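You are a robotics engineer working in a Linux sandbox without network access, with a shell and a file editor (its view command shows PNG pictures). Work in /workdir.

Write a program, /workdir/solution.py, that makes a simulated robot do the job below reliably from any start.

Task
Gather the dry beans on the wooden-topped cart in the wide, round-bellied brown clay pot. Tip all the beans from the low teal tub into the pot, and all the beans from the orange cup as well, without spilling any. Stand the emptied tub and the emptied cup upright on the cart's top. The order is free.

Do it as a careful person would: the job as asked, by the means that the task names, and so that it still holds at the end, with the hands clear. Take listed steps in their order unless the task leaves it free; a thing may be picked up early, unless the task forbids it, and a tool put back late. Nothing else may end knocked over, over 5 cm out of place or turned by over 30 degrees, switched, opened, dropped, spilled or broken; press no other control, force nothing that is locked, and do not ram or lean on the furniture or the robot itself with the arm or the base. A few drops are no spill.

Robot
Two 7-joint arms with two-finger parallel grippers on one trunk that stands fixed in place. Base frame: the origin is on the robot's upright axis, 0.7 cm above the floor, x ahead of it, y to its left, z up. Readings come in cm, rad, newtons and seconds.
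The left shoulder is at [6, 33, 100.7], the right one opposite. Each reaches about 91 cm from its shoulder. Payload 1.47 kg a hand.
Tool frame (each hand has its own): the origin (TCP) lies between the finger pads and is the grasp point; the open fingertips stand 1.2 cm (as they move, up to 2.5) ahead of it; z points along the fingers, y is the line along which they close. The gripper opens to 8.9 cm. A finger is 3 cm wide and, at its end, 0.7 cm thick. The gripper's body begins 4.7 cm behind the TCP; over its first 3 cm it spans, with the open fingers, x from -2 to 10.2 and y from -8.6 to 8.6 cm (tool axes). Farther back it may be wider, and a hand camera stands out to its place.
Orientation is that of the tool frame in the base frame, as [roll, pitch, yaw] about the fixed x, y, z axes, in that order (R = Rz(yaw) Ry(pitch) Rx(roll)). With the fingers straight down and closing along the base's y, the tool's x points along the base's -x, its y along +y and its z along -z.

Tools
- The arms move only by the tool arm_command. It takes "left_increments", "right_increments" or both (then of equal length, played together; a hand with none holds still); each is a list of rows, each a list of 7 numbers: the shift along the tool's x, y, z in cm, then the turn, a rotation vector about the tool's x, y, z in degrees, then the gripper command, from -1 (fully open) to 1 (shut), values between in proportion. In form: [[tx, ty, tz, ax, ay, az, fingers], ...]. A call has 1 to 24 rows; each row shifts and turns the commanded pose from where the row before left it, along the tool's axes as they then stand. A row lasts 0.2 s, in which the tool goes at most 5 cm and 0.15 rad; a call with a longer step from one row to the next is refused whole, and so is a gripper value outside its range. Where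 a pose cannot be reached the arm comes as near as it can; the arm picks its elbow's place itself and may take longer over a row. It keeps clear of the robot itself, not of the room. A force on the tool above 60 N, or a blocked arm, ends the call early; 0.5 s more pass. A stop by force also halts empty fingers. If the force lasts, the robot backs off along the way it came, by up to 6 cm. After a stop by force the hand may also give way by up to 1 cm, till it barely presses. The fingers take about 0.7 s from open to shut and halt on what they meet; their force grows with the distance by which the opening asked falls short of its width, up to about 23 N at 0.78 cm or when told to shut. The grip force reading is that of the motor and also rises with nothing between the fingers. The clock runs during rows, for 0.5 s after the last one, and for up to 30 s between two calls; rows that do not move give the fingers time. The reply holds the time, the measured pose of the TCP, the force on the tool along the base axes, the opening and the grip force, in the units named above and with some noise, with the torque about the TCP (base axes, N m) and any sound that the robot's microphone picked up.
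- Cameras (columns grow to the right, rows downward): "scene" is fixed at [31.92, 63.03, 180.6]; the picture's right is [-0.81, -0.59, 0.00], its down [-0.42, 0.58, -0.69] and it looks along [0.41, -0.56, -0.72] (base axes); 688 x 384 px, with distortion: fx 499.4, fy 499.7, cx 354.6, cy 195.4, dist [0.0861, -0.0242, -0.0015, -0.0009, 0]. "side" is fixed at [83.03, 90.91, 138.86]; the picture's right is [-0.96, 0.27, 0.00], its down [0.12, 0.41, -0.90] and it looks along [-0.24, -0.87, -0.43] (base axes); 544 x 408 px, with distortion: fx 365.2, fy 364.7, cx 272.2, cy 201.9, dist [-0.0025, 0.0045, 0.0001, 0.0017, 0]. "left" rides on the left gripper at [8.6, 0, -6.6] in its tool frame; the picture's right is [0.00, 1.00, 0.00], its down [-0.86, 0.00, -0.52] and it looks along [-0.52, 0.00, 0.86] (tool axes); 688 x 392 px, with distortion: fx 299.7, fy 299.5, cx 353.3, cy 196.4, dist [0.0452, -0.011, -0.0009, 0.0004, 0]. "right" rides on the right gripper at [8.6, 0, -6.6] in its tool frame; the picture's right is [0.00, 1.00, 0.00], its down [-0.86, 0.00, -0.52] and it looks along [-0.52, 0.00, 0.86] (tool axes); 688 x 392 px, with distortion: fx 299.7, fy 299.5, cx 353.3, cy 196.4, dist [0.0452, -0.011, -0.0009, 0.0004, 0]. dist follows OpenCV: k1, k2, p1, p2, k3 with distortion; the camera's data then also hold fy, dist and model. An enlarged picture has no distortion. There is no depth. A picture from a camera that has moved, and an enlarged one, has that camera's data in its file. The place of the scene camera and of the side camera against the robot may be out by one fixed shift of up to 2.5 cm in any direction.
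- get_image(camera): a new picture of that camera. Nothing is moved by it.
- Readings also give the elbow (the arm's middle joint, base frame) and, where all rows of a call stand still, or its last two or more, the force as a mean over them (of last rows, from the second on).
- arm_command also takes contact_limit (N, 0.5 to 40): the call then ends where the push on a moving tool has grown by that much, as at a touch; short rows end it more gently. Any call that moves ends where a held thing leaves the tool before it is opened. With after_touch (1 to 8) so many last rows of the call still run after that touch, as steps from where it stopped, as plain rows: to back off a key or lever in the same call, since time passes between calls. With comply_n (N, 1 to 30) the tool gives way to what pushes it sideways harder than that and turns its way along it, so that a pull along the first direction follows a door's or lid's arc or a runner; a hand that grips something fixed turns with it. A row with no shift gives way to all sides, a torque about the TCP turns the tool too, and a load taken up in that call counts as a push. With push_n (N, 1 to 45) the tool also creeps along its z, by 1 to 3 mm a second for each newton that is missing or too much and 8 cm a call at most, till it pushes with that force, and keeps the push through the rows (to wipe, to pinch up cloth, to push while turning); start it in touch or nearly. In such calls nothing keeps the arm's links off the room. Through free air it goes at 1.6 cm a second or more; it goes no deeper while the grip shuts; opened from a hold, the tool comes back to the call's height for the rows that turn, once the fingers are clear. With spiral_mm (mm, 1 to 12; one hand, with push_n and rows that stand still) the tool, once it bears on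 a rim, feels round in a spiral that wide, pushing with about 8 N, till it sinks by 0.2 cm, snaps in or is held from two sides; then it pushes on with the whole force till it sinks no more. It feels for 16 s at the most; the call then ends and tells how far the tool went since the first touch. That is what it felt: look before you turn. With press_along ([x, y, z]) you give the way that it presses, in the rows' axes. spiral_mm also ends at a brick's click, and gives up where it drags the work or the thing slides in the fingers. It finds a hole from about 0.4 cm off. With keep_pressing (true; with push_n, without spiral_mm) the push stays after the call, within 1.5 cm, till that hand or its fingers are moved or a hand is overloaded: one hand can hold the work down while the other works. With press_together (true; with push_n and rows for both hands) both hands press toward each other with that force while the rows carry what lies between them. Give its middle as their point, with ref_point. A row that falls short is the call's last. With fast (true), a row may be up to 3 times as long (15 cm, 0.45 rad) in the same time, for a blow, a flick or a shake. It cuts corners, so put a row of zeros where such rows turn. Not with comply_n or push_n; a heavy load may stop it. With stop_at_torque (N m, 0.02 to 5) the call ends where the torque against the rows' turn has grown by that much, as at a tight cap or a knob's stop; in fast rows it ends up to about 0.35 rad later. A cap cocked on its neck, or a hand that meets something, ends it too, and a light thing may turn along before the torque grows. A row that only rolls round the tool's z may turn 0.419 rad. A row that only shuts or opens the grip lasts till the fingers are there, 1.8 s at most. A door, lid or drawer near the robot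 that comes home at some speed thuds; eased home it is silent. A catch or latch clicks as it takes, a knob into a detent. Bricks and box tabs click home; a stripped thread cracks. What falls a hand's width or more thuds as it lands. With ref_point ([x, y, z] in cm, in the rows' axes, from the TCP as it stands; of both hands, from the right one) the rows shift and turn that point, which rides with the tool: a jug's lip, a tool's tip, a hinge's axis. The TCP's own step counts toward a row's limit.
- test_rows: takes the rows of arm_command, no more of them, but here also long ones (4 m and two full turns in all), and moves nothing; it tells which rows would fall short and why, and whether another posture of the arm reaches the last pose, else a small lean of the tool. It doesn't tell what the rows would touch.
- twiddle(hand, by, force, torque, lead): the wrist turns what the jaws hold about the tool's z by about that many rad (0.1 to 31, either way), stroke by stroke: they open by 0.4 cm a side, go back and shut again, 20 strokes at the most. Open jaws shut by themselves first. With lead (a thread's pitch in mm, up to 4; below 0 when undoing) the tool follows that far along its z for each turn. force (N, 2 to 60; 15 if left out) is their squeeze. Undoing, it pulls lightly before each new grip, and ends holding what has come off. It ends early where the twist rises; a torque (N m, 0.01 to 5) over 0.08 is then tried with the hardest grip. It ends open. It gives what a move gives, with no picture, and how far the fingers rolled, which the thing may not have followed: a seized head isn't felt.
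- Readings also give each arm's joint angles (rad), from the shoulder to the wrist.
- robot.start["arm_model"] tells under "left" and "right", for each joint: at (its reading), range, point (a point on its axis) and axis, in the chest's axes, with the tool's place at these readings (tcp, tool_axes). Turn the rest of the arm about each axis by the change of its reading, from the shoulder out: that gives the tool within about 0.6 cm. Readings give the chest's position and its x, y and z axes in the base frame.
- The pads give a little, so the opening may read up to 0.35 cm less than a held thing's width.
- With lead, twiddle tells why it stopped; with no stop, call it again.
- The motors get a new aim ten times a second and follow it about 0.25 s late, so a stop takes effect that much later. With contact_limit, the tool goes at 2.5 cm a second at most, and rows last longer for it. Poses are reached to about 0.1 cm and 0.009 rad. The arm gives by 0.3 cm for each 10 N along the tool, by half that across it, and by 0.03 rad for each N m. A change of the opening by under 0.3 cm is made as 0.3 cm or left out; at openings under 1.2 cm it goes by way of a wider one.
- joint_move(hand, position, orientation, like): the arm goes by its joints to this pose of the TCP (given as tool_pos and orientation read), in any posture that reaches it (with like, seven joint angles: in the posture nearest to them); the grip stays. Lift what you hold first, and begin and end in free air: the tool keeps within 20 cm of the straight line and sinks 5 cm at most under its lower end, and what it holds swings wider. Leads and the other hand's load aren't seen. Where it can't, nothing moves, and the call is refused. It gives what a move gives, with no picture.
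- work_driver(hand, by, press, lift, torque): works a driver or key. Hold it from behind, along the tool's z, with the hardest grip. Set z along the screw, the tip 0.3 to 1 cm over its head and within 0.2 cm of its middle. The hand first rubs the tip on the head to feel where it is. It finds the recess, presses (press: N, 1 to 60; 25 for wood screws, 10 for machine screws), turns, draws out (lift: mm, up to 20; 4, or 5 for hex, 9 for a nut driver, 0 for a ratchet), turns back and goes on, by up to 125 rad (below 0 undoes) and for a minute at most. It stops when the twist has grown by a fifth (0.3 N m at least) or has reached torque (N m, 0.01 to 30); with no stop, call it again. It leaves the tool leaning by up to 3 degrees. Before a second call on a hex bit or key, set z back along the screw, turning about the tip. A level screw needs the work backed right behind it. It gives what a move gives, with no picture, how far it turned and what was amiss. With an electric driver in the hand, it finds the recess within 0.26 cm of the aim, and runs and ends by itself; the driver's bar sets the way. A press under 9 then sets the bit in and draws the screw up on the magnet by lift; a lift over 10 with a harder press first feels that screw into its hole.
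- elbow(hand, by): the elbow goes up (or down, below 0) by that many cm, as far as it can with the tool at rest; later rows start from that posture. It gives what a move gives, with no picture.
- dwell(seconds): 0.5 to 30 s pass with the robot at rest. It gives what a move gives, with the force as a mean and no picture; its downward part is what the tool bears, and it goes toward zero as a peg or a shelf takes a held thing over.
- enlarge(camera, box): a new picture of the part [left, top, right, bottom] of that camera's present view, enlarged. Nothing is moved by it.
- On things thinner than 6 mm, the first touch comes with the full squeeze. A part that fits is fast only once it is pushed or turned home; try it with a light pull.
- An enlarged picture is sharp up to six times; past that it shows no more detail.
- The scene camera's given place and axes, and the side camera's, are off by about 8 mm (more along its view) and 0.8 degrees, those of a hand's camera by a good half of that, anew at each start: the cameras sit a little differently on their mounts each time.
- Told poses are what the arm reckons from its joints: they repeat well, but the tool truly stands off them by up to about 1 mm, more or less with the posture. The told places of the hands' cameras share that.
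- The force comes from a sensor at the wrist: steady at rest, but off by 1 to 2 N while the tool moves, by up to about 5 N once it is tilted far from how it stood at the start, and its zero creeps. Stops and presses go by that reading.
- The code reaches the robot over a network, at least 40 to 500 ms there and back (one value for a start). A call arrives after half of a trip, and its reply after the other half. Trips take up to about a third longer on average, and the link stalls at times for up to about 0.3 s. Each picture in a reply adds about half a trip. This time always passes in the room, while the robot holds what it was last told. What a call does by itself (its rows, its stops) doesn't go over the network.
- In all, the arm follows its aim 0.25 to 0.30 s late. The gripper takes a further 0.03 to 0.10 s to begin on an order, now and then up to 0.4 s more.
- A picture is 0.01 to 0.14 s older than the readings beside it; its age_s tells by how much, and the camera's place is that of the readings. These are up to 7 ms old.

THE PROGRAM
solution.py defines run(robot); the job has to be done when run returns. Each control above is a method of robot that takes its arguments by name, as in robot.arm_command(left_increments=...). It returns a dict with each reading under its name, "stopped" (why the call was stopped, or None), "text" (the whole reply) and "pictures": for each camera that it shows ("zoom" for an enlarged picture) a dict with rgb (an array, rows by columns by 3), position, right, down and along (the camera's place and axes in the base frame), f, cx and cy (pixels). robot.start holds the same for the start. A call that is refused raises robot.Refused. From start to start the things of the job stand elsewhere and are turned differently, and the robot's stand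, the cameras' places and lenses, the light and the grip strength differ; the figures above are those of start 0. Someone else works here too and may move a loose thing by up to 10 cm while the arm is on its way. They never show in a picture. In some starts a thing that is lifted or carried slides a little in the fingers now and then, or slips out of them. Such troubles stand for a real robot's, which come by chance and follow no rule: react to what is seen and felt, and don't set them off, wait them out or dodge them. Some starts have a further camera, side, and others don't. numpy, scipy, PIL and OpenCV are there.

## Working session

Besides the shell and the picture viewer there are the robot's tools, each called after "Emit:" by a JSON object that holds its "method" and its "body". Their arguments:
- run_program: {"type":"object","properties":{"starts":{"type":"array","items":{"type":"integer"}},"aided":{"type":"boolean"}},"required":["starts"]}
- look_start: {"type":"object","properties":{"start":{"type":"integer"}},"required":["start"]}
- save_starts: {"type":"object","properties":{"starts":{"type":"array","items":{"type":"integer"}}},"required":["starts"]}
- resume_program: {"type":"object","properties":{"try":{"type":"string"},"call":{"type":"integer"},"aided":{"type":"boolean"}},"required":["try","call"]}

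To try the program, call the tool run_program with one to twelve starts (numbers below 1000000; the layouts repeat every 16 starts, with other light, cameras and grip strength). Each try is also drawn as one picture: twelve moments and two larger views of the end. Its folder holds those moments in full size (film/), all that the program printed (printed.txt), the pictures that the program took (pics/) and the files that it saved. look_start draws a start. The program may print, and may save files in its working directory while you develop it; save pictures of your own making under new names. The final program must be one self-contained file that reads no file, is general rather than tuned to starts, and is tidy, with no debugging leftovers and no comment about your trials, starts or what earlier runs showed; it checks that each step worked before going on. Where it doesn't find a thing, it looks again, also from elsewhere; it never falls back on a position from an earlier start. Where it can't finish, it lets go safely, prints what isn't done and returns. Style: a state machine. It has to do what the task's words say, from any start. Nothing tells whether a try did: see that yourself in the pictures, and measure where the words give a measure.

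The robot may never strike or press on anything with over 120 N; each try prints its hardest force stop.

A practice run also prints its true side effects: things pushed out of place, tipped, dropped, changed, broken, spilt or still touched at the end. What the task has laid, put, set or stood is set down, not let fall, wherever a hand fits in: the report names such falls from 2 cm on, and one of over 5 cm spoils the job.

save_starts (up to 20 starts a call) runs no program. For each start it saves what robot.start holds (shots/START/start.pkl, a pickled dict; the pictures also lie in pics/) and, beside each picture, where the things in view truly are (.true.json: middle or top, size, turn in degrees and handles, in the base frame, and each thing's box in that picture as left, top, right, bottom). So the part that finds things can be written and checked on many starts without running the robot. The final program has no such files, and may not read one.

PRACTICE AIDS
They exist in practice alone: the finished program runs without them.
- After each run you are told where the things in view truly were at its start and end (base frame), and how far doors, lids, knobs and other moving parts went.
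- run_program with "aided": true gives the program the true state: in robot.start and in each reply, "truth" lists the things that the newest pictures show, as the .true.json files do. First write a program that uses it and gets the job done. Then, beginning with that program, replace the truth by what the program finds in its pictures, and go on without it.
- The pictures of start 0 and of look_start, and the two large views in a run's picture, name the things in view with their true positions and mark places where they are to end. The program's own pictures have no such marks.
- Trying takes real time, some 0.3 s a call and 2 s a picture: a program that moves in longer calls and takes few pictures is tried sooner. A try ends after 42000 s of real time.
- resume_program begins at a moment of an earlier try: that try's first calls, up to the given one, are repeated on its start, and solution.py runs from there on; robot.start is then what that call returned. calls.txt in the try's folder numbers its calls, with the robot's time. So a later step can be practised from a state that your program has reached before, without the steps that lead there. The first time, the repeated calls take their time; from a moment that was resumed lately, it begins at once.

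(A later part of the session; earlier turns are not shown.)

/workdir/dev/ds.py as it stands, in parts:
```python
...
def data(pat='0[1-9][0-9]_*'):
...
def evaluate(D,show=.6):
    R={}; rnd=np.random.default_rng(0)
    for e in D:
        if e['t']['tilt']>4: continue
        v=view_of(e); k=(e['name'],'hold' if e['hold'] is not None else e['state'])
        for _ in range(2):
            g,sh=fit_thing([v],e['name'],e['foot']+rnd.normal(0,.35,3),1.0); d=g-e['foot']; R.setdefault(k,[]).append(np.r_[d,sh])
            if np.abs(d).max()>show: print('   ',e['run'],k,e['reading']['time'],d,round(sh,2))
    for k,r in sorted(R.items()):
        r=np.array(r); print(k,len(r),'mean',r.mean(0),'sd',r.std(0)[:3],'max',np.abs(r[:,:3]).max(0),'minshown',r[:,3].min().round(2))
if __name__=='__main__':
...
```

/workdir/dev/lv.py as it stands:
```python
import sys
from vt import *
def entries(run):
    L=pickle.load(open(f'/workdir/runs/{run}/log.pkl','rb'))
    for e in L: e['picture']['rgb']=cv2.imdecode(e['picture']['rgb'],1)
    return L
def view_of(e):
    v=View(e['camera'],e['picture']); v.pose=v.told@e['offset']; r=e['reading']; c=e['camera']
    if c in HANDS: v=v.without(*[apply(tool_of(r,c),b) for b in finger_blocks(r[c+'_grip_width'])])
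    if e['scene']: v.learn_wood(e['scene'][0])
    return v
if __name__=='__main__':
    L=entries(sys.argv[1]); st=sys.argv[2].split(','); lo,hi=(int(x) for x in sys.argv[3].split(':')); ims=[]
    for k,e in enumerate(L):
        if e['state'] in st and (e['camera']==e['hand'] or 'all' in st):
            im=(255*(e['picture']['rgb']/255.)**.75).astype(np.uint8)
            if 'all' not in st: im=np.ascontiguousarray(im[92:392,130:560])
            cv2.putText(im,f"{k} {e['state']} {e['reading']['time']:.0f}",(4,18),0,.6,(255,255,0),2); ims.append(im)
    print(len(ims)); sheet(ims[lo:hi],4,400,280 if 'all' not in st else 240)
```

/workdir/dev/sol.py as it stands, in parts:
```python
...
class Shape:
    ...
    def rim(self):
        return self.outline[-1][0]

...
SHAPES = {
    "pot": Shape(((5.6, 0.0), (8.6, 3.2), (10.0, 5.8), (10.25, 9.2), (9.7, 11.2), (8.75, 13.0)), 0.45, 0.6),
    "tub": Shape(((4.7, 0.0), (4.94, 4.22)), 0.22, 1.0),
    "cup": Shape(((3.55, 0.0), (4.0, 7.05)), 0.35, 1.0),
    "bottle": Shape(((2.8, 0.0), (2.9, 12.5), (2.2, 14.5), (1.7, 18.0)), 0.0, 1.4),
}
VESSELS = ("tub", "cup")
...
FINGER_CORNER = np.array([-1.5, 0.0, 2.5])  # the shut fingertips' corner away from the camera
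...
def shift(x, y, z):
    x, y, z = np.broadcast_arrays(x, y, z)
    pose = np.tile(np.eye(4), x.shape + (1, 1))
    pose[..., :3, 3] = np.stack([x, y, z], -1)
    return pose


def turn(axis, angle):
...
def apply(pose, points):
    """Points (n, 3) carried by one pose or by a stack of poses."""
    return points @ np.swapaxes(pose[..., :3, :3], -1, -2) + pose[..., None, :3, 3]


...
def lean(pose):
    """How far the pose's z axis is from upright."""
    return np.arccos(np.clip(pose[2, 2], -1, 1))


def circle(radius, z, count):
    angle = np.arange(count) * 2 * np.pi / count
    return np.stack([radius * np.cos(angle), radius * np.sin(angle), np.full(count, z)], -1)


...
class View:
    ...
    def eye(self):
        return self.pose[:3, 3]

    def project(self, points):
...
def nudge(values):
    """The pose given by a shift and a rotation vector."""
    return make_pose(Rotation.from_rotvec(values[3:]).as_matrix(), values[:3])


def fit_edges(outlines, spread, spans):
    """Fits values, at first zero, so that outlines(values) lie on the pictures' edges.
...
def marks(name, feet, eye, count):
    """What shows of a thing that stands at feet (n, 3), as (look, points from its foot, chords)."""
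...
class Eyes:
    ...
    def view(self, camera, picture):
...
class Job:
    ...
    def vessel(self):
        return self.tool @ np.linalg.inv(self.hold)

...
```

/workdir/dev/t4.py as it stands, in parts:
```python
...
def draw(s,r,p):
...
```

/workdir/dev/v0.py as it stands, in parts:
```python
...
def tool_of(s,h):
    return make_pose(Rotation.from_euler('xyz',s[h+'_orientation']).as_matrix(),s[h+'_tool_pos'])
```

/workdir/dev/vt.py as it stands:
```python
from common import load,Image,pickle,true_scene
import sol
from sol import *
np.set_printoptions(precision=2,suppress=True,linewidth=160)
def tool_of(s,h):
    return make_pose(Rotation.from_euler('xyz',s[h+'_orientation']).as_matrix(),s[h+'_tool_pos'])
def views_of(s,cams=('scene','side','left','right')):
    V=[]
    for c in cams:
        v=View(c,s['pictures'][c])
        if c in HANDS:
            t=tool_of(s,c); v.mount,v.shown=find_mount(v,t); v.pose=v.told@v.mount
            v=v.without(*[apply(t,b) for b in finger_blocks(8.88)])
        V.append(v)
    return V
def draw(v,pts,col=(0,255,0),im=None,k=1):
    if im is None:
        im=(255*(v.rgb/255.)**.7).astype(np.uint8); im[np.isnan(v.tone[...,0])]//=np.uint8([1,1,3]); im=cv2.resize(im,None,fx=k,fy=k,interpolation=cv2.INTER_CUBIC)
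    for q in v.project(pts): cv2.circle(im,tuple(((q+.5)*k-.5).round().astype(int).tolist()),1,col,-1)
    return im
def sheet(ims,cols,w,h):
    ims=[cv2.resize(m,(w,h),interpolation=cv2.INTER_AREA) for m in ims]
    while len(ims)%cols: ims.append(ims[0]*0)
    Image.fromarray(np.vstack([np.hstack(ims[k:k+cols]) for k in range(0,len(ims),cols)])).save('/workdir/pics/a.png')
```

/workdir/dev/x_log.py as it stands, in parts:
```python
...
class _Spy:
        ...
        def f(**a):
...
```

```bash
cd /workdir/dev; sed -n 45,70p ../runs/019_start75/log.txt | cut -c1-200; tail -22 ../runs/019_start75/log.txt | cut -c1-200; echo; sed -n 1,45p ../runs/019_start46/log.txt | cut -c1-200; ls ../runs/019_start46 ../runs/019_start46/film; python3 lv.py 019_start46 pinch,carry,go_back 0:8; cp ../pics/a.png ../pics/b.png; python3 lv.py 019_start75 pinch,carry,go_back 6:14
```

```text
  TEXT 4.00 times; it has an f, cx and cy of its own
  beans 0.15
CHOOSE cup 96
  plan tub right pitch 45.0 score 1.6 4s
APPROACH tub 96
  look pot[ 0.24 -0.16 -0.17] tub[ 0.06  0.09 -0.16] cup[ 0.54 -0.28 -0.15] bottle[ 0.37  0.26 -0.17] 
  fit tub d [ 0.06  0.09 -0.28] err [ 0.12  0.18 -0.45] shown 0.97
  look pot[ 0.29 -0.26 -0.46] tub[ 0.13  0.17 -0.45] cup[ 0.67 -0.42 -0.43] bottle[ 0.43  0.14 -0.46] 
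PINCH tub 107
  fit tub d [-0.17 -0.21  0.42] err [-0.04 -0.05 -0.03] shown 0.75
  fit tub d [-0.04 -0.26  0.11] err [-0.08 -0.   -0.02] shown 0.53
  hold w 0.92 firm 1.02 tilt 0
LIFT tub 120
CARRY tub 124
  fit tub d [-0.05  0.27 -2.39] err [-0.11 -0.04  0.04] shown 0.48
  hold w 0.26 firm 1.02 tilt 3
  look pot[ 0.17  0.01 -0.04] cup[ 0.49 -0.27 -0.01] bottle[ 0.31  0.34 -0.04] 
  pour [13. 70.] 0.0
CARRY tub 126
  fit tub d [-0.11  0.29 -2.35] err [-0.04 -0.02 -0.  ] shown 0.5
  hold w 0.26 firm 1.02 tilt 2
  look pot[ 0.05 -0.16 -0.04] cup[ 0.47 -0.32 -0.01] bottle[ 0.41  0.24 -0.04] 
  pour [13. 70.] 0.0
TIP tub 126
GO_BACK tub 144
  fit tub d [-0.07  0.44 -2.46] err [-0.09 -0.01 -0.08] shown 0.5
  fit tub d [-0.44 -0.31 -1.45] err [-0.51 -0.63  1.43] shown 0.2
  hold w 0.26 firm 1.02 tilt 3
  look pot[ 0.24 -0.13 -0.04] cup[ 0.5  -0.26 -0.01] bottle[ 0.2   0.16 -0.04] 
SET_DOWN tub 291
  stop stopped in row 2 (right hand): the force on the tool changed by as much as was asked; the 
  SETBACK the tub did not come to stand on the top
RECOVER tub 299
GO_BACK tub 303
  fit tub d [-0.25 -0.07 -1.96] err [-0.31 -0.37  0.73] shown 0.26
  hold w 0.26 firm 0.32 tilt 2
  look pot[ 0.27 -0.15 -0.04] cup[ 0.49 -0.18 -0.01] bottle[ 0.22  0.24 -0.04] 
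SET_DOWN tub 303
  stop stopped in row 9 (right hand): the force on the tool changed by as much as was asked; the 
  stood 0.66 from home [-2.  0.]
RELEASE tub 313
  look pot[ 0.15 -0.02 -0.04] tub[-0.14  0.03 -0.03] cup[ 0.48 -0.23 -0.01] bottle[ 0.05 -0.08 -0.04] 
  fit tub d [-0.01 -0.02  0.07] err [-0.15  0.01  0.04] shown 0.99
  TEXT 3.41 times; it has an f, cx and cy of its own
  beans 0.08
CHOOSE tub 319
FINISH tub 319
  look pot[-0.17  0.01  0.03] tub[0.08 0.21 0.04] cup[0.24 0.12 0.06] bottle[0.12 0.13 0.03] 

SURVEY None 0
  mount [-0.26 -0.2   0.92] 0.97
  mount [-0.16 -0.39 -0.94] 0.97
  cart [ 71.04 -22.27  85.14] 0.71
  look pot[-0.46 -0.11  0.44] tub[ 0.17 -0.01  0.45] cup[ 0.01 -0.1   0.46] bottle[ 79.1 -44.4  85.1] 
CHOOSE None 0
  plan tub right pitch 54.0 score 2.5 11s
APPROACH tub 0
  DEVIATES [ 0.2   0.02  0.08  1.51  0.27  1.4  -1.57] [ 0.18  0.   -0.19 -0.    0.    0.    0.  ] None
  look pot[-0.24  0.48  0.44] tub[-0.09 -0.06  0.45] cup[0.17 0.17 0.46] bottle[-0.74  0.34  0.44] 
  fit tub d [-0.04  0.02 -0.78] err [-0.13 -0.03 -0.34] shown 0.99
  look pot[-0.08  0.24 -0.35] tub[-0.09 -0.04 -0.34] cup[ 0.29 -0.13 -0.32] bottle[-0.53 -0.01 -0.35] 
PINCH tub 33
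  fit tub d [-0.04 -0.03  0.19] err [-0.13 -0.06 -0.14] shown 0.81
  fit tub d [ 0.04 -0.25  0.1 ] err [-0.08 -0.01 -0.14] shown 0.59
  hold w 0.83 firm 1.0 tilt 1
LIFT tub 46
CARRY tub 51
  fit tub d [ 0.06  0.75 -0.64] err [-0.68 -0.03 -0.18] shown 0.34
  hold w 0.61 firm 0.77 tilt 16
  look pot[-0.15  0.36 -0.15] cup[ 0.25 -0.26 -0.13] bottle[ 0.26  0.25 -0.15] 
  pour [46. 70.] 0.0
CARRY tub 54
  fit tub d [-0.4   1.14 -1.64] err [-1.14  0.84 -1.7 ] shown 0.52
  hold w 0.61 firm 0.77 tilt 18
  look pot[-0.01 -0.17 -0.15] cup[ 0.34 -0.27 -0.13] bottle[-0.09  0.3  -0.15] 
  pour [46. 70.] 0.0
TIP tub 54
GO_BACK tub 72
  fit tub d [ 0.01  0.56 -1.73] err [-0.57  0.47 -0.97] shown 0.64
  hold w 0.51 firm 0.15 tilt 13
  look pot[-0.03 -0.16 -0.15] cup[ 0.29 -0.13 -0.13] bottle[-0.02  0.59 -0.15] 
GO_BACK tub 75
  fit tub d [-0.12 -0.01 -0.31] err [-0.72  0.54 -1.2 ] shown 0.6
  hold w 0.51 firm 0.04 tilt 13
  look pot[ 0.1  -0.25 -0.15] cup[ 0.03 -0.35 -0.13] bottle[-0.3  -0.21 -0.15] 
SET_DOWN tub 75
  stop stopped in row 12 (right hand): the force on the tool changed by as much as was asked; the
  stood -0.4 from home [ 0.66 12.13]
RELEASE tub 85
  look pot[ 0.1  -0.26 -0.15] tub[-0.23 -0.11 -0.14] cup[-0.05 -0.29 -0.13] bottle[ 0.32 -0.18 -0.15] 
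  fit tub d [ 0.01 -0.03  0.17] err [-0.22 -0.13  0.03] shown 1.0
  TEXT 3.86 times; it has an f, cx and cy of its own
  beans 0.08
CHOOSE tub 92
../runs/019_start46:
calls.txt
film
film.png
log.pkl
log.txt
pics
printed.txt
solution.py

../runs/019_start46/film:
00_0s.png
01_20s.png
02_34s.png
03_55s.png
04_73s.png
05_89s.png
06_107s.png
07_125s.png
08_142s.png
09_165s.png
10_178s.png
11_194s.png
12
25
```

View /workdir/pics/a.png

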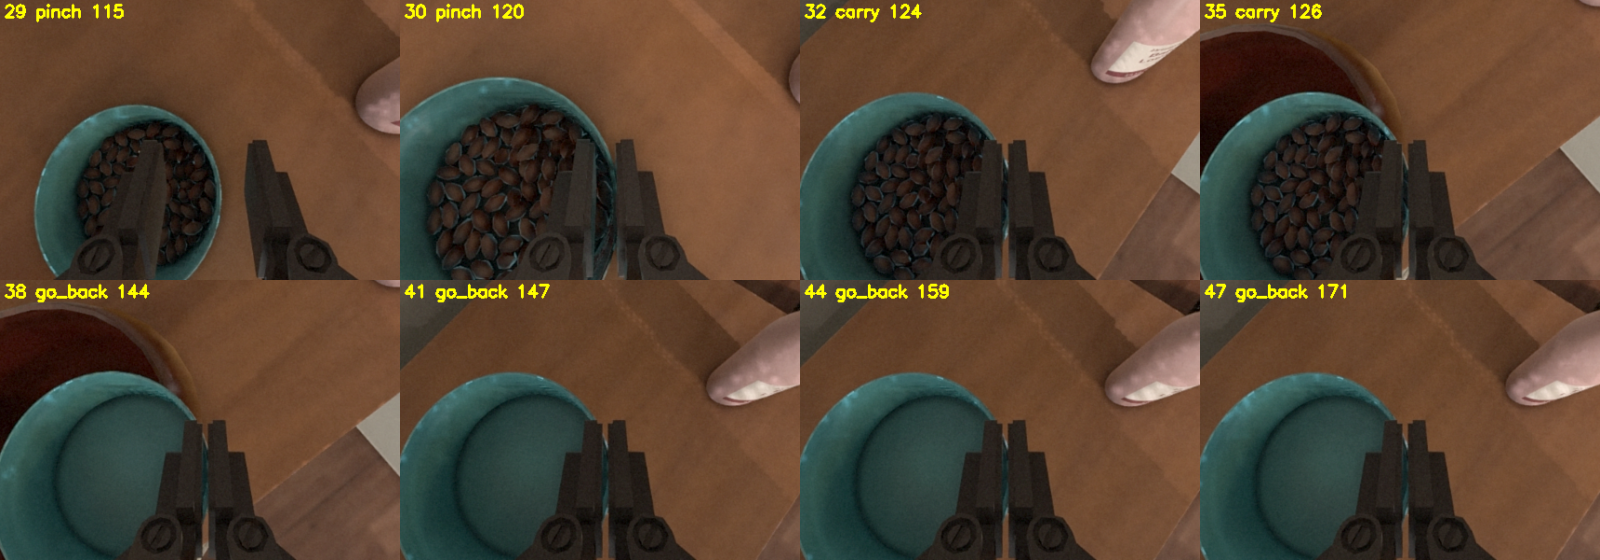

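View /workdir/pics/b.png

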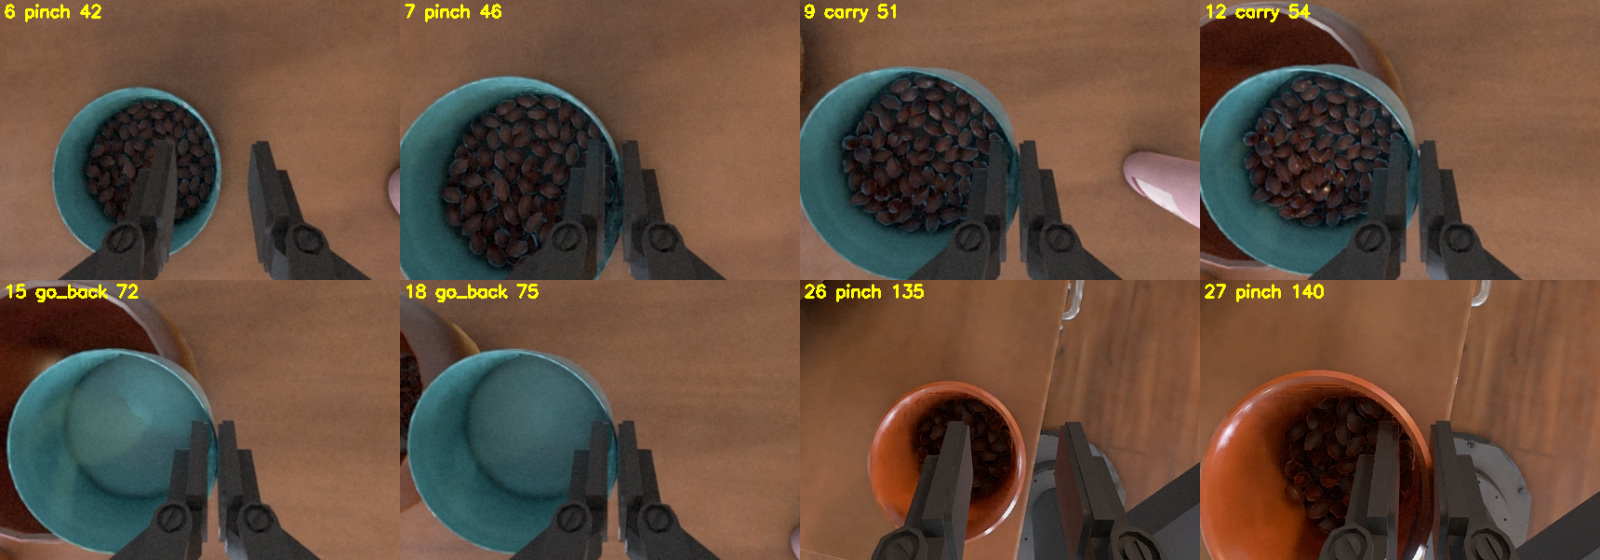

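```bash
cd /workdir/dev; cat > h1.py <<'E'
from ds import *
def holds():
    D=data('01[6-9]*')+data('02*'); out=[]; h0=None
    for e in D:
        if e['hold'] is None: continue
        if e['state']=='pinch': h0=e['hold']; w0=e['reading'][e['hand']+'_grip_width']
        e['h0']=h0; e['w0']=w0; e['w']=e['reading'][e['hand']+'_grip_width']; e['tool']=tool_of(e['reading'],e['hand']); out.append(e)
    return out
if __name__=='__main__':
    H=holds(); print(len(H),H[5]['t'])
    for e in H:
        if e['t']['tilt']>6 or e['w']<.5:
            S=SHAPES[e['name']]; ves=e['tool']@np.linalg.inv(e['h0']); d=apply(np.linalg.inv(ves),np.array([e['t']['centre']]))[0]-[0,0,S.height/2]
            d[1]*=np.sign(e['h0'][1,3])
            print(e['run'][1:],e['name'],e['state'][:3],'p',np.degrees(np.arcsin(-e['h0'][2,2])).round(),'tilt',e['t']['tilt'],d,'w',e['w0'],e['w'])
E
python3 h1.py | awk 'NR==1 || NR%2==0'
```

```text
343 {'name': 'bean cup', 'centre': [82.0, 18.8, 88.5], 'size': [8.0, 7.8, 7.0], 'yaw': -8.0, 'tilt': 0, 'foot_top_z': [85.0, 92.1]}
16_start17 tub go_ p 45.0 tilt 9 [ 0.47  0.14 -0.23] w 0.92 0.81
16_start19 tub go_ p 37.0 tilt 7 [-0.2   0.31  0.04] w 0.87 0.81
16_start19 cup go_ p 54.0 tilt 7 [ 0.55  0.08 -0.24] w 1.33 1.08
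16_start21 tub tip p 45.0 tilt 8 [ 0.56  0.19 -0.15] w 1.01 0.76
16_start21 tub go_ p 45.0 tilt 7 [ 0.56  0.14 -0.22] w 0.87 0.81
17_start25 cup tip p 45.0 tilt 10 [ 0.9   0.02 -0.17] w 1.36 1.08
17_start25 cup tip p 45.0 tilt 16 [ 1.56  0.05 -0.3 ] w 1.36 0.93
17_start25 cup tip p 45.0 tilt 25 [ 2.22 -0.06 -0.49] w 1.36 0.81
17_start25 cup tip p 45.0 tilt 18 [ 1.71 -0.38 -1.64] w 1.36 0.53
17_start26 cup tip p 45.0 tilt 7 [ 0.76  0.16 -0.21] w 1.33 1.05
17_start26 cup tip p 45.0 tilt 8 [ 0.97  0.2  -0.29] w 1.33 0.95
17_start26 cup tip p 45.0 tilt 8 [ 0.91  0.14 -0.43] w 1.33 0.95
17_start27 cup tip p 54.0 tilt 9 [ 0.79  0.32 -0.31] w 1.15 0.96
17_start27 cup tip p 54.0 tilt 9 [ 0.76  0.24 -0.26] w 1.15 0.96
17_start27 cup tip p 54.0 tilt 9 [ 0.77  0.21 -0.34] w 1.15 0.96
17_start28 cup tip p 45.0 tilt 12 [ 1.16  0.05 -0.27] w 1.36 1.03
17_start28 cup go_ p 45.0 tilt 12 [ 1.25  0.06 -0.15] w 1.36 1.03
17_start30 cup tip p 54.0 tilt 12 [ 0.88  0.26 -0.38] w 1.18 0.93
17_start30 cup tip p 54.0 tilt 21 [ 1.54  0.14 -0.43] w 1.18 0.85
17_start30 cup tip p 54.0 tilt 26 [ 1.82  0.16 -0.47] w 1.18 0.81
18_start32 tub tip p 45.0 tilt 14 [ 0.99  0.04 -0.27] w 0.99 0.71
18_start32 cup tip p 45.0 tilt 11 [ 0.99 -0.02 -0.11] w 1.29 0.97
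18_start32 cup go_ p 45.0 tilt 21 [ 1.76 -0.08 -0.27] w 1.29 0.85
19_start39 tub car p 45.0 tilt 8 [ 0.62  0.25 -0.22] w 0.92 0.77
19_start39 tub go_ p 45.0 tilt 7 [ 0.67  0.14 -0.22] w 0.92 0.77
19_start46 tub car p 54.0 tilt 18 [ 1.07 -0.08 -0.49] w 0.83 0.61
19_start46 tub go_ p 54.0 tilt 13 [ 0.83  0.11 -1.38] w 0.83 0.51
19_start47 tub go_ p 45.0 tilt 11 [ 0.59  0.07 -0.19] w 0.84 0.76
19_start75 tub car p 45.0 tilt 3 [ 0.01 -0.06 -2.22] w 0.92 0.26
19_start75 tub go_ p 45.0 tilt 1 [ 0.08 -0.17 -2.27] w 0.92 0.26
19_start75 tub go_ p 45.0 tilt 1 [-0.   -0.11 -2.23] w 0.92 0.26
19_start75 tub go_ p 45.0 tilt 1 [-0.01 -0.17 -2.21] w 0.92 0.26
19_start75 tub go_ p 45.0 tilt 1 [ 0.01 -0.13 -2.28] w 0.92 0.26
19_start75 tub go_ p 45.0 tilt 1 [ 0.07 -0.11 -2.17] w 0.92 0.26
19_start75 tub go_ p 45.0 tilt 1 [ 0.07 -0.12 -2.26] w 0.92 0.26
19_start75 tub go_ p 45.0 tilt 3 [ 0.08 -0.03 -2.71] w 0.92 0.26
19_start75 tub go_ p 45.0 tilt 2 [ 0.03 -0.04 -2.59] w 0.92 0.26
```

```bash
cd /workdir/dev; cat > h2.py <<'E'
from h1 import *
import time
from multiprocessing import Pool
def fit_held(view,name,vessel,starts,spread,spans,floor=False):
    S=SHAPES[name]; rim=shift(0,0,S.height); fits=[]
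    for sunk,swung in starts:
        guess=vessel@rim@shift(swung*1.5,0,-sunk-swung*1.5)@turn('y',-swung)
        (look,points,chords),=marks(name,np.zeros((1,3)),apply(rim@np.linalg.inv(guess),view.eye[None])[0],32)
        pose=lambda v: guess@shift(*v[:3])@turn('y',v[3])@turn('x',v[4])@np.linalg.inv(rim)
        parts=[(look,points[0],chords[0])]
        if floor:
            ring=circle(*floor(S),48); parts.append((None,ring,np.cross([0,0,1],ring)))
        values,matched=fit_edges(lambda v:[(view,l,apply(pose(v),p),c@guess[:3,:3].T) for l,p,c in parts],np.array(spread),spans)
        fits.append((np.nan_to_num(np.concatenate(matched)).mean()-.01*sunk-.05*swung,pose(values)))
    return max(fits,key=lambda f:f[0])
H=holds()
def one(a):
    k,opt=a; e=H[k]; v=view_of(e); S=SHAPES[e['name']]
    sh,p=fit_held(v,e['name'],e['tool']@np.linalg.inv(e['h0']),**OPTS[opt])
    return np.r_[apply(p,np.array([[0,0,S.height/2]]))[0]-e['t']['centre'],np.degrees(lean(p))-e['t']['tilt'],sh]
S6=[(a,b) for a in(0,1.1,2.2) for b in(0,.25)]
OPTS={'a':dict(starts=S6,spread=[1,.3,1,.15,.03],spans=(20,12,6,3)),
 'b':dict(starts=S6,spread=[.4,.3,1,.15,.02],spans=(20,12,6,3,3)),
 'c':dict(starts=S6,spread=[.4,.3,1,.15,.02],spans=(14,8,5,3,3),floor=lambda S:(S.rim,S.height)),
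}
def report(o,show=False):
    t0=time.time(); R=np.array(Pool(2).map(one,[(k,o) for k in range(len(H))]))
    for n in VESSELS:
        for big in(0,1):
            r=R[[e['name']==n and (e['t']['tilt']>5)==big for e in H]]
            print(o,n,big,len(r),'mean',r.mean(0),'sd',r.std(0)[:4],'max',np.abs(r[:,:4]).max(0),'minshown',r[:,4].min().round(2))
    print((time.time()-t0)*2/len(H))
    if show:
        for e,r in zip(H,R):
            if np.abs(r[:3]).max()>.6 or abs(r[3])>6: print(e['run'],e['name'],e['state'],e['t']['tilt'],r)
if __name__=='__main__':
    for o in sys.argv[1:]: report(o)
E
python3 h2.py a b c
```

```text
a tub 0 129 mean [-0.03  0.01 -0.12  0.49  0.55] sd [0.08 0.1  0.12 1.27] max [0.35 0.29 0.74 7.27] minshown 0.48
a tub 1 22 mean [-0.09  0.08 -0.23 -1.29  0.6 ] sd [0.2  0.17 0.29 2.08] max [0.62 0.42 0.96 5.9 ] minshown 0.5
a cup 0 152 mean [-0.04  0.05 -0.23  2.99  0.52] sd [0.19 0.21 0.25 3.6 ] max [ 0.82  0.72  1.19 11.48] minshown 0.26
a cup 1 40 mean [-0.06  0.14 -0.2  -2.2   0.58] sd [0.12 0.22 0.26 2.55] max [ 0.41  0.74  1.12 12.45] minshown 0.29
0.03648633651066104
b tub 0 129 mean [-0.02  0.01 -0.12  0.39  0.55] sd [0.09 0.1  0.13 1.29] max [0.34 0.28 0.68 7.03] minshown 0.48
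b tub 1 22 mean [-0.1   0.08 -0.23 -1.21  0.6 ] sd [0.22 0.18 0.3  2.06] max [0.65 0.45 0.99 5.83] minshown 0.5
b cup 0 152 mean [-0.05  0.03 -0.2   2.73  0.52] sd [0.17 0.2  0.22 3.34] max [ 0.7   0.52  0.93 10.92] minshown 0.27
b cup 1 40 mean [-0.06  0.11 -0.15 -1.61  0.58] sd [0.11 0.18 0.22 1.71] max [0.4  0.5  0.67 6.09] minshown 0.29
0.04126552381598915
c tub 0 129 mean [-0.03  0.03 -0.14  0.31  0.6 ] sd [0.07 0.11 0.08 0.88] max [0.29 0.34 0.42 3.59] minshown 0.54
c tub 1 22 mean [-0.03  0.02 -0.12 -0.39  0.64] sd [0.08 0.11 0.07 0.63] max [0.17 0.25 0.29 2.02] minshown 0.54
c cup 0 152 mean [-0.02  0.05 -0.18  2.11  0.58] sd [0.18 0.17 0.21 3.12] max [ 0.9   0.53  1.13 12.74] minshown 0.37
c cup 1 40 mean [-0.08  0.07 -0.12 -0.57  0.64] sd [0.15 0.18 0.17 2.72] max [ 0.87  0.52  0.69 13.53] minshown 0.37
0.060147375824152555
```

```bash
cd /workdir/dev; cat > h3.py <<'E'
from h2 import *
ims=[]; o=sys.argv[1]
for k,e in enumerate(H):
    if e['name']!='cup': continue
    r=one((k,o))
    if abs(r[3])>float(sys.argv[2]):
        v=view_of(e); S=SHAPES['cup']; sh,p=fit_held(v,'cup',e['tool']@np.linalg.inv(e['h0']),**OPTS[o])
        im=draw(v,apply(p,np.r_[circle(S.rim,S.height,60),circle(3.55,0,30)])); im=draw(v,apply(e['tool']@np.linalg.inv(e['h0']),np.r_[circle(S.rim,S.height,30),circle(3.55,0,15)]),(0,120,255),im)
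        c=int(v.project(p[None,:3,3]+[0,0,7])[0,0]); im=np.ascontiguousarray(im[112:392,c-140:c+140]); cv2.putText(im,f"{e['run'][9:]} {e['state'][:3]} t{e['t']['tilt']} {r[3]:.0f} {sh:.2f}",(4,18),0,.6,(255,255,0),2); ims.append(im)
print(len(ims)); sheet(ims[:20],5,320,320)
E
python3 h3.py c 6
```

```text
18
```

View /workdir/pics/a.png

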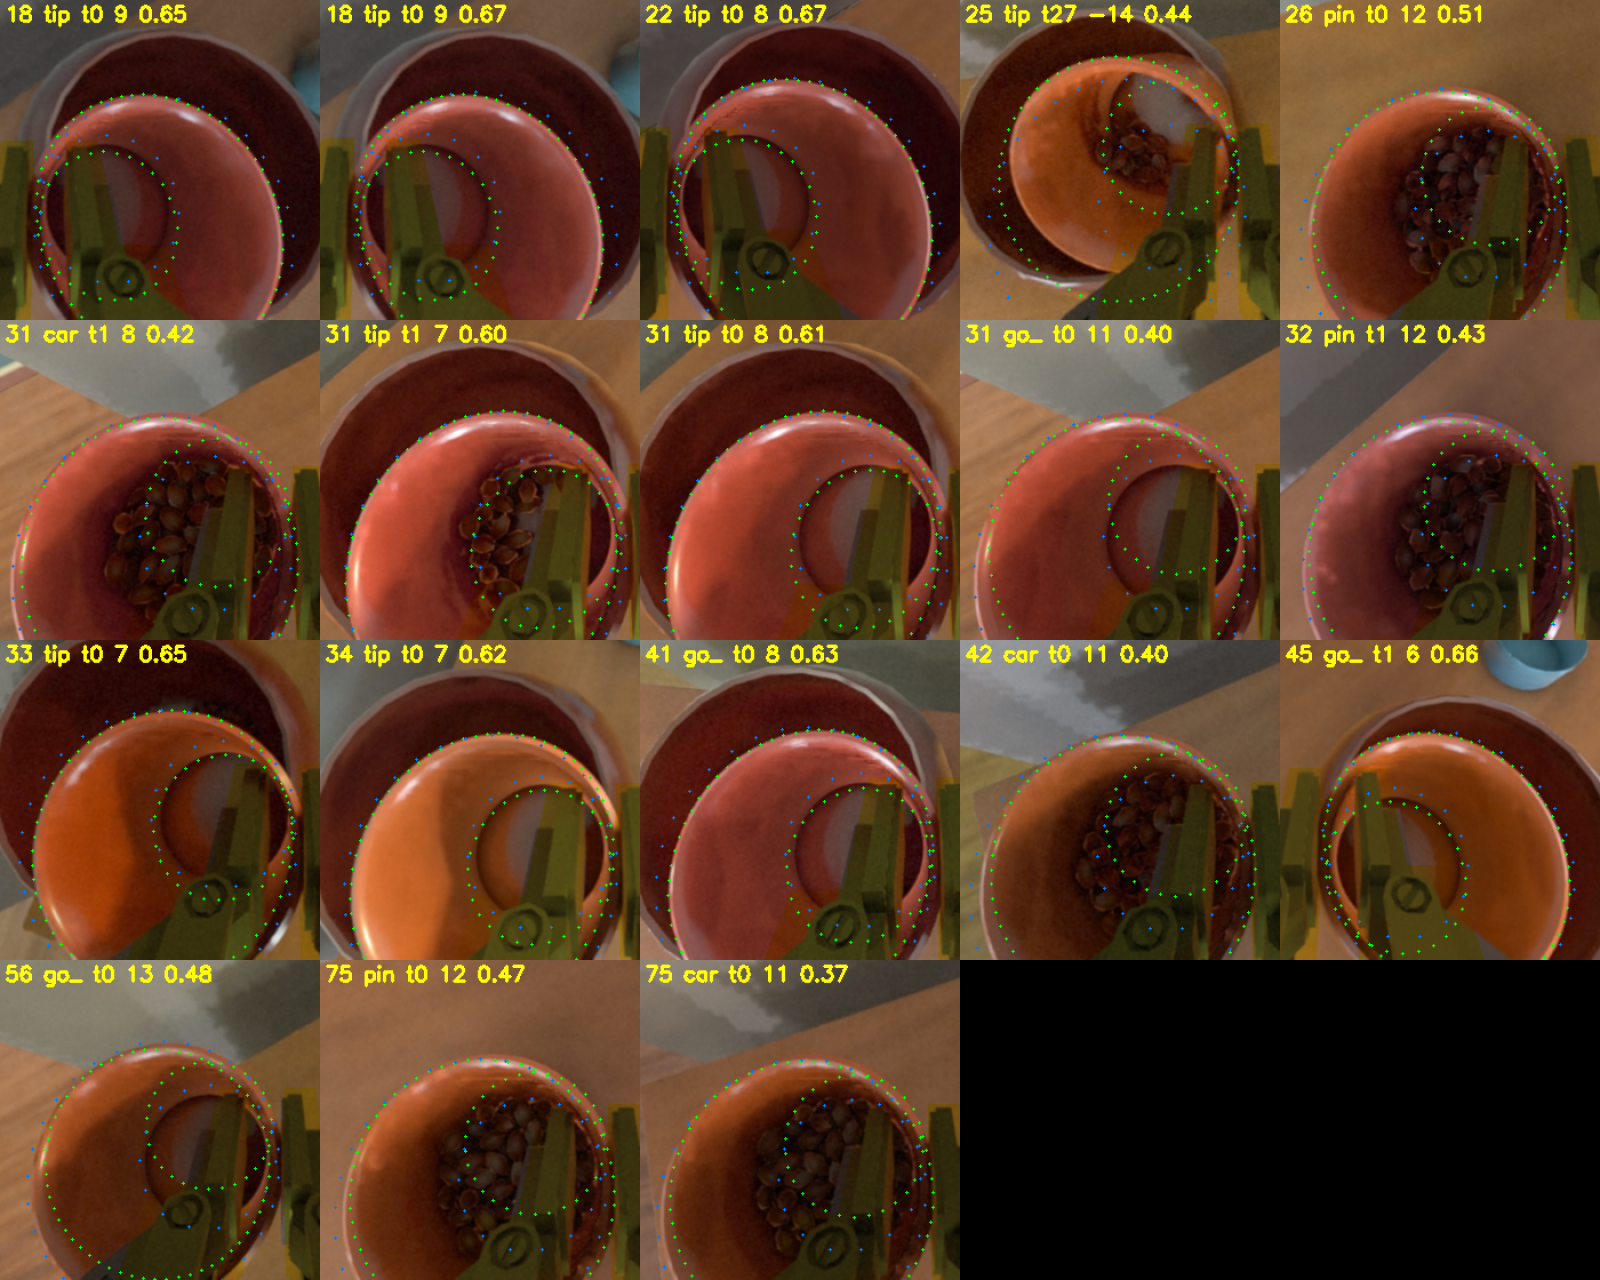

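```bash
cd /workdir/dev; cat > h4.py <<'E'
from h1 import *
import time
from multiprocessing import Pool
def fit_held(view,name,vessel,narrowed,base,gain,spans,ring=True):
    S=SHAPES[name]; rim=shift(0,0,S.height); fits=[]
    for part in(0,.5,1):
        swung=part*narrowed; sunk=3*(1-part)*narrowed
        guess=vessel@rim@shift(swung*1.8,0,-sunk-swung*1.8)@turn('y',-swung)
        (look,points,chords),=marks(name,np.zeros((1,3)),apply(rim@np.linalg.inv(guess),view.eye[None])[0],32)
        pose=lambda v: guess@nudge(np.r_[v,0])@np.linalg.inv(rim)
        parts=[(look,points[0],chords[0])]
        if ring:
            r=circle(S.rim,S.height,48); parts.append((None,r,np.cross([0,0,1],r)))
        values,matched=fit_edges(lambda v:[(view,l,apply(pose(v),p),c@guess[:3,:3].T) for l,p,c in parts],np.array(base)+narrowed*np.array(gain),spans)
        fits.append((np.nan_to_num(np.concatenate(matched)).mean(),pose(values)))
    return max(fits,key=lambda f:f[0])
H=holds()
def one(a):
    k,opt=a; e=H[k]; v=view_of(e); S=SHAPES[e['name']]
    sh,p=fit_held(v,e['name'],e['tool']@np.linalg.inv(e['h0']),max(1-e['w']/e['w0'],0),**OPTS[opt])
    firm=(S.height-apply(np.linalg.inv(p)@e['tool'],FINGER_CORNER[None])[0,2])/(S.height-apply(e['h0'],FINGER_CORNER[None])[0,2])
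    return np.r_[apply(p,np.array([[0,0,S.height/2]]))[0]-e['t']['centre'],np.degrees(lean(p))-e['t']['tilt'],sh,firm]
OPTS={'a':dict(base=[.3,.4,.3,.01,.01],gain=[1,0,2,.03,.3],spans=(14,8,5,3,3)),
'b':dict(base=[.15,.3,.15,.005,.01],gain=[1,0,2,.03,.2],spans=(18,10,5,3,3)),
'c':dict(base=[.15,.3,.15,.005,.01],gain=[1,0,2,.03,.2],spans=(18,10,5,3,3),ring=False),
}
def report(o,show=False):
    t0=time.time(); R=np.array(Pool(2).map(one,[(k,o) for k in range(len(H))]))
    for n in VESSELS:
        for big in(0,1):
            r=R[[e['name']==n and (e['t']['tilt']>5)==big for e in H]]
            print(o,n,big,len(r),'mean',r.mean(0),'sd',r.std(0)[:4],'max',np.abs(r[:,:4]).max(0),'minshown',r[:,4].min().round(2))
    if show:
        last=None
        for e,r in zip(H,R):
            if (e['t']['tilt']>5 or r[5]<.85) and (e['run'],e['w'])!=last: print(e['run'],e['name'],e['state'][:3],e['t']['tilt'],round(e['w']/e['w0'],2),r[2:]); last=(e['run'],e['w'])
if __name__=='__main__':
    for o in sys.argv[1:]: report(o.lower(),o.isupper())
E
python3 h4.py a B c
```

```text
a tub 0 129 mean [-0.04  0.04 -0.11 -0.13  0.6   0.87] sd [0.05 0.08 0.07 0.55] max [0.17 0.23 0.35 2.02] minshown 0.51
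a tub 1 22 mean [-0.06  0.04 -0.15 -1.13  0.64  0.79] sd [0.12 0.11 0.14 1.04] max [0.33 0.25 0.54 3.14] minshown 0.52
a cup 0 152 mean [-0.04  0.04 -0.09 -0.01  0.57  0.97] sd [0.08 0.12 0.14 0.82] max [0.27 0.48 0.59 3.49] minshown 0.35
a cup 1 40 mean [-0.06  0.09 -0.13 -0.65  0.66  0.76] sd [0.09 0.15 0.16 2.03] max [0.39 0.41 0.62 6.16] minshown 0.39
b tub 0 129 mean [-0.04  0.04 -0.11 -0.18  0.6   0.87] sd [0.05 0.08 0.08 0.63] max [0.17 0.24 0.34 3.44] minshown 0.52
b tub 1 22 mean [-0.06  0.04 -0.14 -1.2   0.64  0.8 ] sd [0.12 0.11 0.14 1.24] max [0.31 0.24 0.53 3.75] minshown 0.52
b cup 0 152 mean [-0.04  0.03 -0.08 -0.07  0.57  0.98] sd [0.09 0.11 0.13 0.77] max [0.46 0.44 0.67 3.73] minshown 0.34
b cup 1 40 mean [-0.06  0.08 -0.11 -1.03  0.66  0.76] sd [0.07 0.14 0.12 1.43] max [0.22 0.49 0.68 5.98] minshown 0.39
016_start17 tub go_ 9 0.88 [-0.02 -0.8   0.68  0.9 ]
016_start19 tub tip 7 0.93 [-0.04 -2.63  0.52  0.93]
016_start19 cup tip 7 0.81 [-0.2  -1.33  0.7   0.88]
016_start21 tub car 8 0.75 [-0.12 -0.79  0.61  0.9 ]
016_start21 tub go_ 11 0.72 [-0.2  -0.89  0.61  0.78]
016_start21 tub tip 6 0.93 [ 0.01 -0.81  0.61  0.92]
016_start21 cup tip 1 0.93 [-0.67  1.77  0.5   0.68]
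016_start23 cup car 4 0.87 [-0.33 -1.17  0.51  0.85]
016_start23 cup tip 6 0.77 [-0.05 -0.51  0.69  0.95]
016_start23 tub go_ 8 0.88 [-0.2   0.19  0.66  0.86]
017_start25 cup tip 10 0.79 [-0.07 -1.57  0.72  0.89]
017_start25 cup tip 12 0.77 [ 0.02 -0.32  0.73  0.85]
017_start25 cup tip 16 0.68 [-0.01 -0.67  0.74  0.78]
017_start25 cup tip 22 0.62 [-0.12 -1.33  0.73  0.63]
017_start25 cup tip 25 0.6 [-0.1  -1.39  0.73  0.55]
017_start25 cup tip 27 0.57 [-0.11 -0.87  0.75  0.48]
017_start25 cup tip 18 0.39 [-0.05 -0.61  0.71  0.25]
017_start26 cup tip 7 0.79 [ 0.01 -0.51  0.64  0.92]
017_start26 cup tip 8 0.71 [-0.15 -2.23  0.67  0.83]
017_start27 cup tip 9 0.83 [-0.06 -1.44  0.64  0.85]
017_start27 cup go_ 9 0.81 [-0.08 -0.93  0.58  0.82]
017_start28 cup tip 6 0.88 [-0.15 -2.26  0.6   0.88]
017_start28 cup tip 12 0.76 [-0.08 -0.48  0.63  0.82]
017_start29 cup tip 3 0.44 [ 0.06 -0.5   0.64  0.55]
017_start30 cup tip 7 0.81 [-0.04 -0.5   0.7   0.85]
017_start30 cup tip 12 0.79 [-0.06 -0.59  0.71  0.8 ]
017_start30 cup tip 21 0.72 [-0.1  -0.46  0.75  0.63]
017_start30 cup tip 26 0.69 [-0.11 -0.63  0.75  0.59]
018_start32 tub tip 6 0.88 [-0.16 -0.44  0.62  0.9 ]
018_start32 tub tip 14 0.72 [-0.16 -1.48  0.66  0.79]
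018_start32 cup tip 11 0.75 [-0.24 -2.91  0.62  0.84]
018_start32 cup tip 21 0.66 [-0.02  2.23  0.63  0.75]
019_start39 tub car 7 0.84 [-0.12  0.32  0.67  0.84]
019_start44 cup go_ 5 0.85 [-0.58 -3.73  0.65  0.79]
019_start46 tub car 16 0.73 [-0.53 -2.72  0.66  0.59]
019_start46 tub go_ 13 0.61 [-0.36 -3.19  0.72  0.3 ]
019_start47 tub go_ 11 0.9 [-0.02 -2.16  0.63  0.9 ]
019_start75 cup go_ 6 0.9 [ 0.02 -0.65  0.62  1.02]
019_start75 cup go_ 11 0.75 [-0.39  0.56  0.39  0.82]
019_start75 tub car 3 0.28 [-0.24 -0.06  0.58  0.14]
c tub 0 129 mean [-0.04  0.03 -0.08 -0.25  0.55  0.88] sd [0.05 0.07 0.07 0.61] max [0.17 0.22 0.29 2.32] minshown 0.49
c tub 1 22 mean [-0.11  0.11 -0.22 -2.53  0.61  0.78] sd [0.2  0.15 0.31 2.24] max [0.55 0.44 0.96 7.55] minshown 0.47
c cup 0 152 mean [-0.03  0.03 -0.05 -0.07  0.5   0.99] sd [0.07 0.11 0.12 0.77] max [0.21 0.42 0.54 4.09] minshown 0.22
c cup 1 40 mean [-0.06  0.15 -0.21 -2.2   0.6   0.74] sd [0.11 0.22 0.27 2.52] max [0.38 0.56 0.92 8.43] minshown 0.31
```

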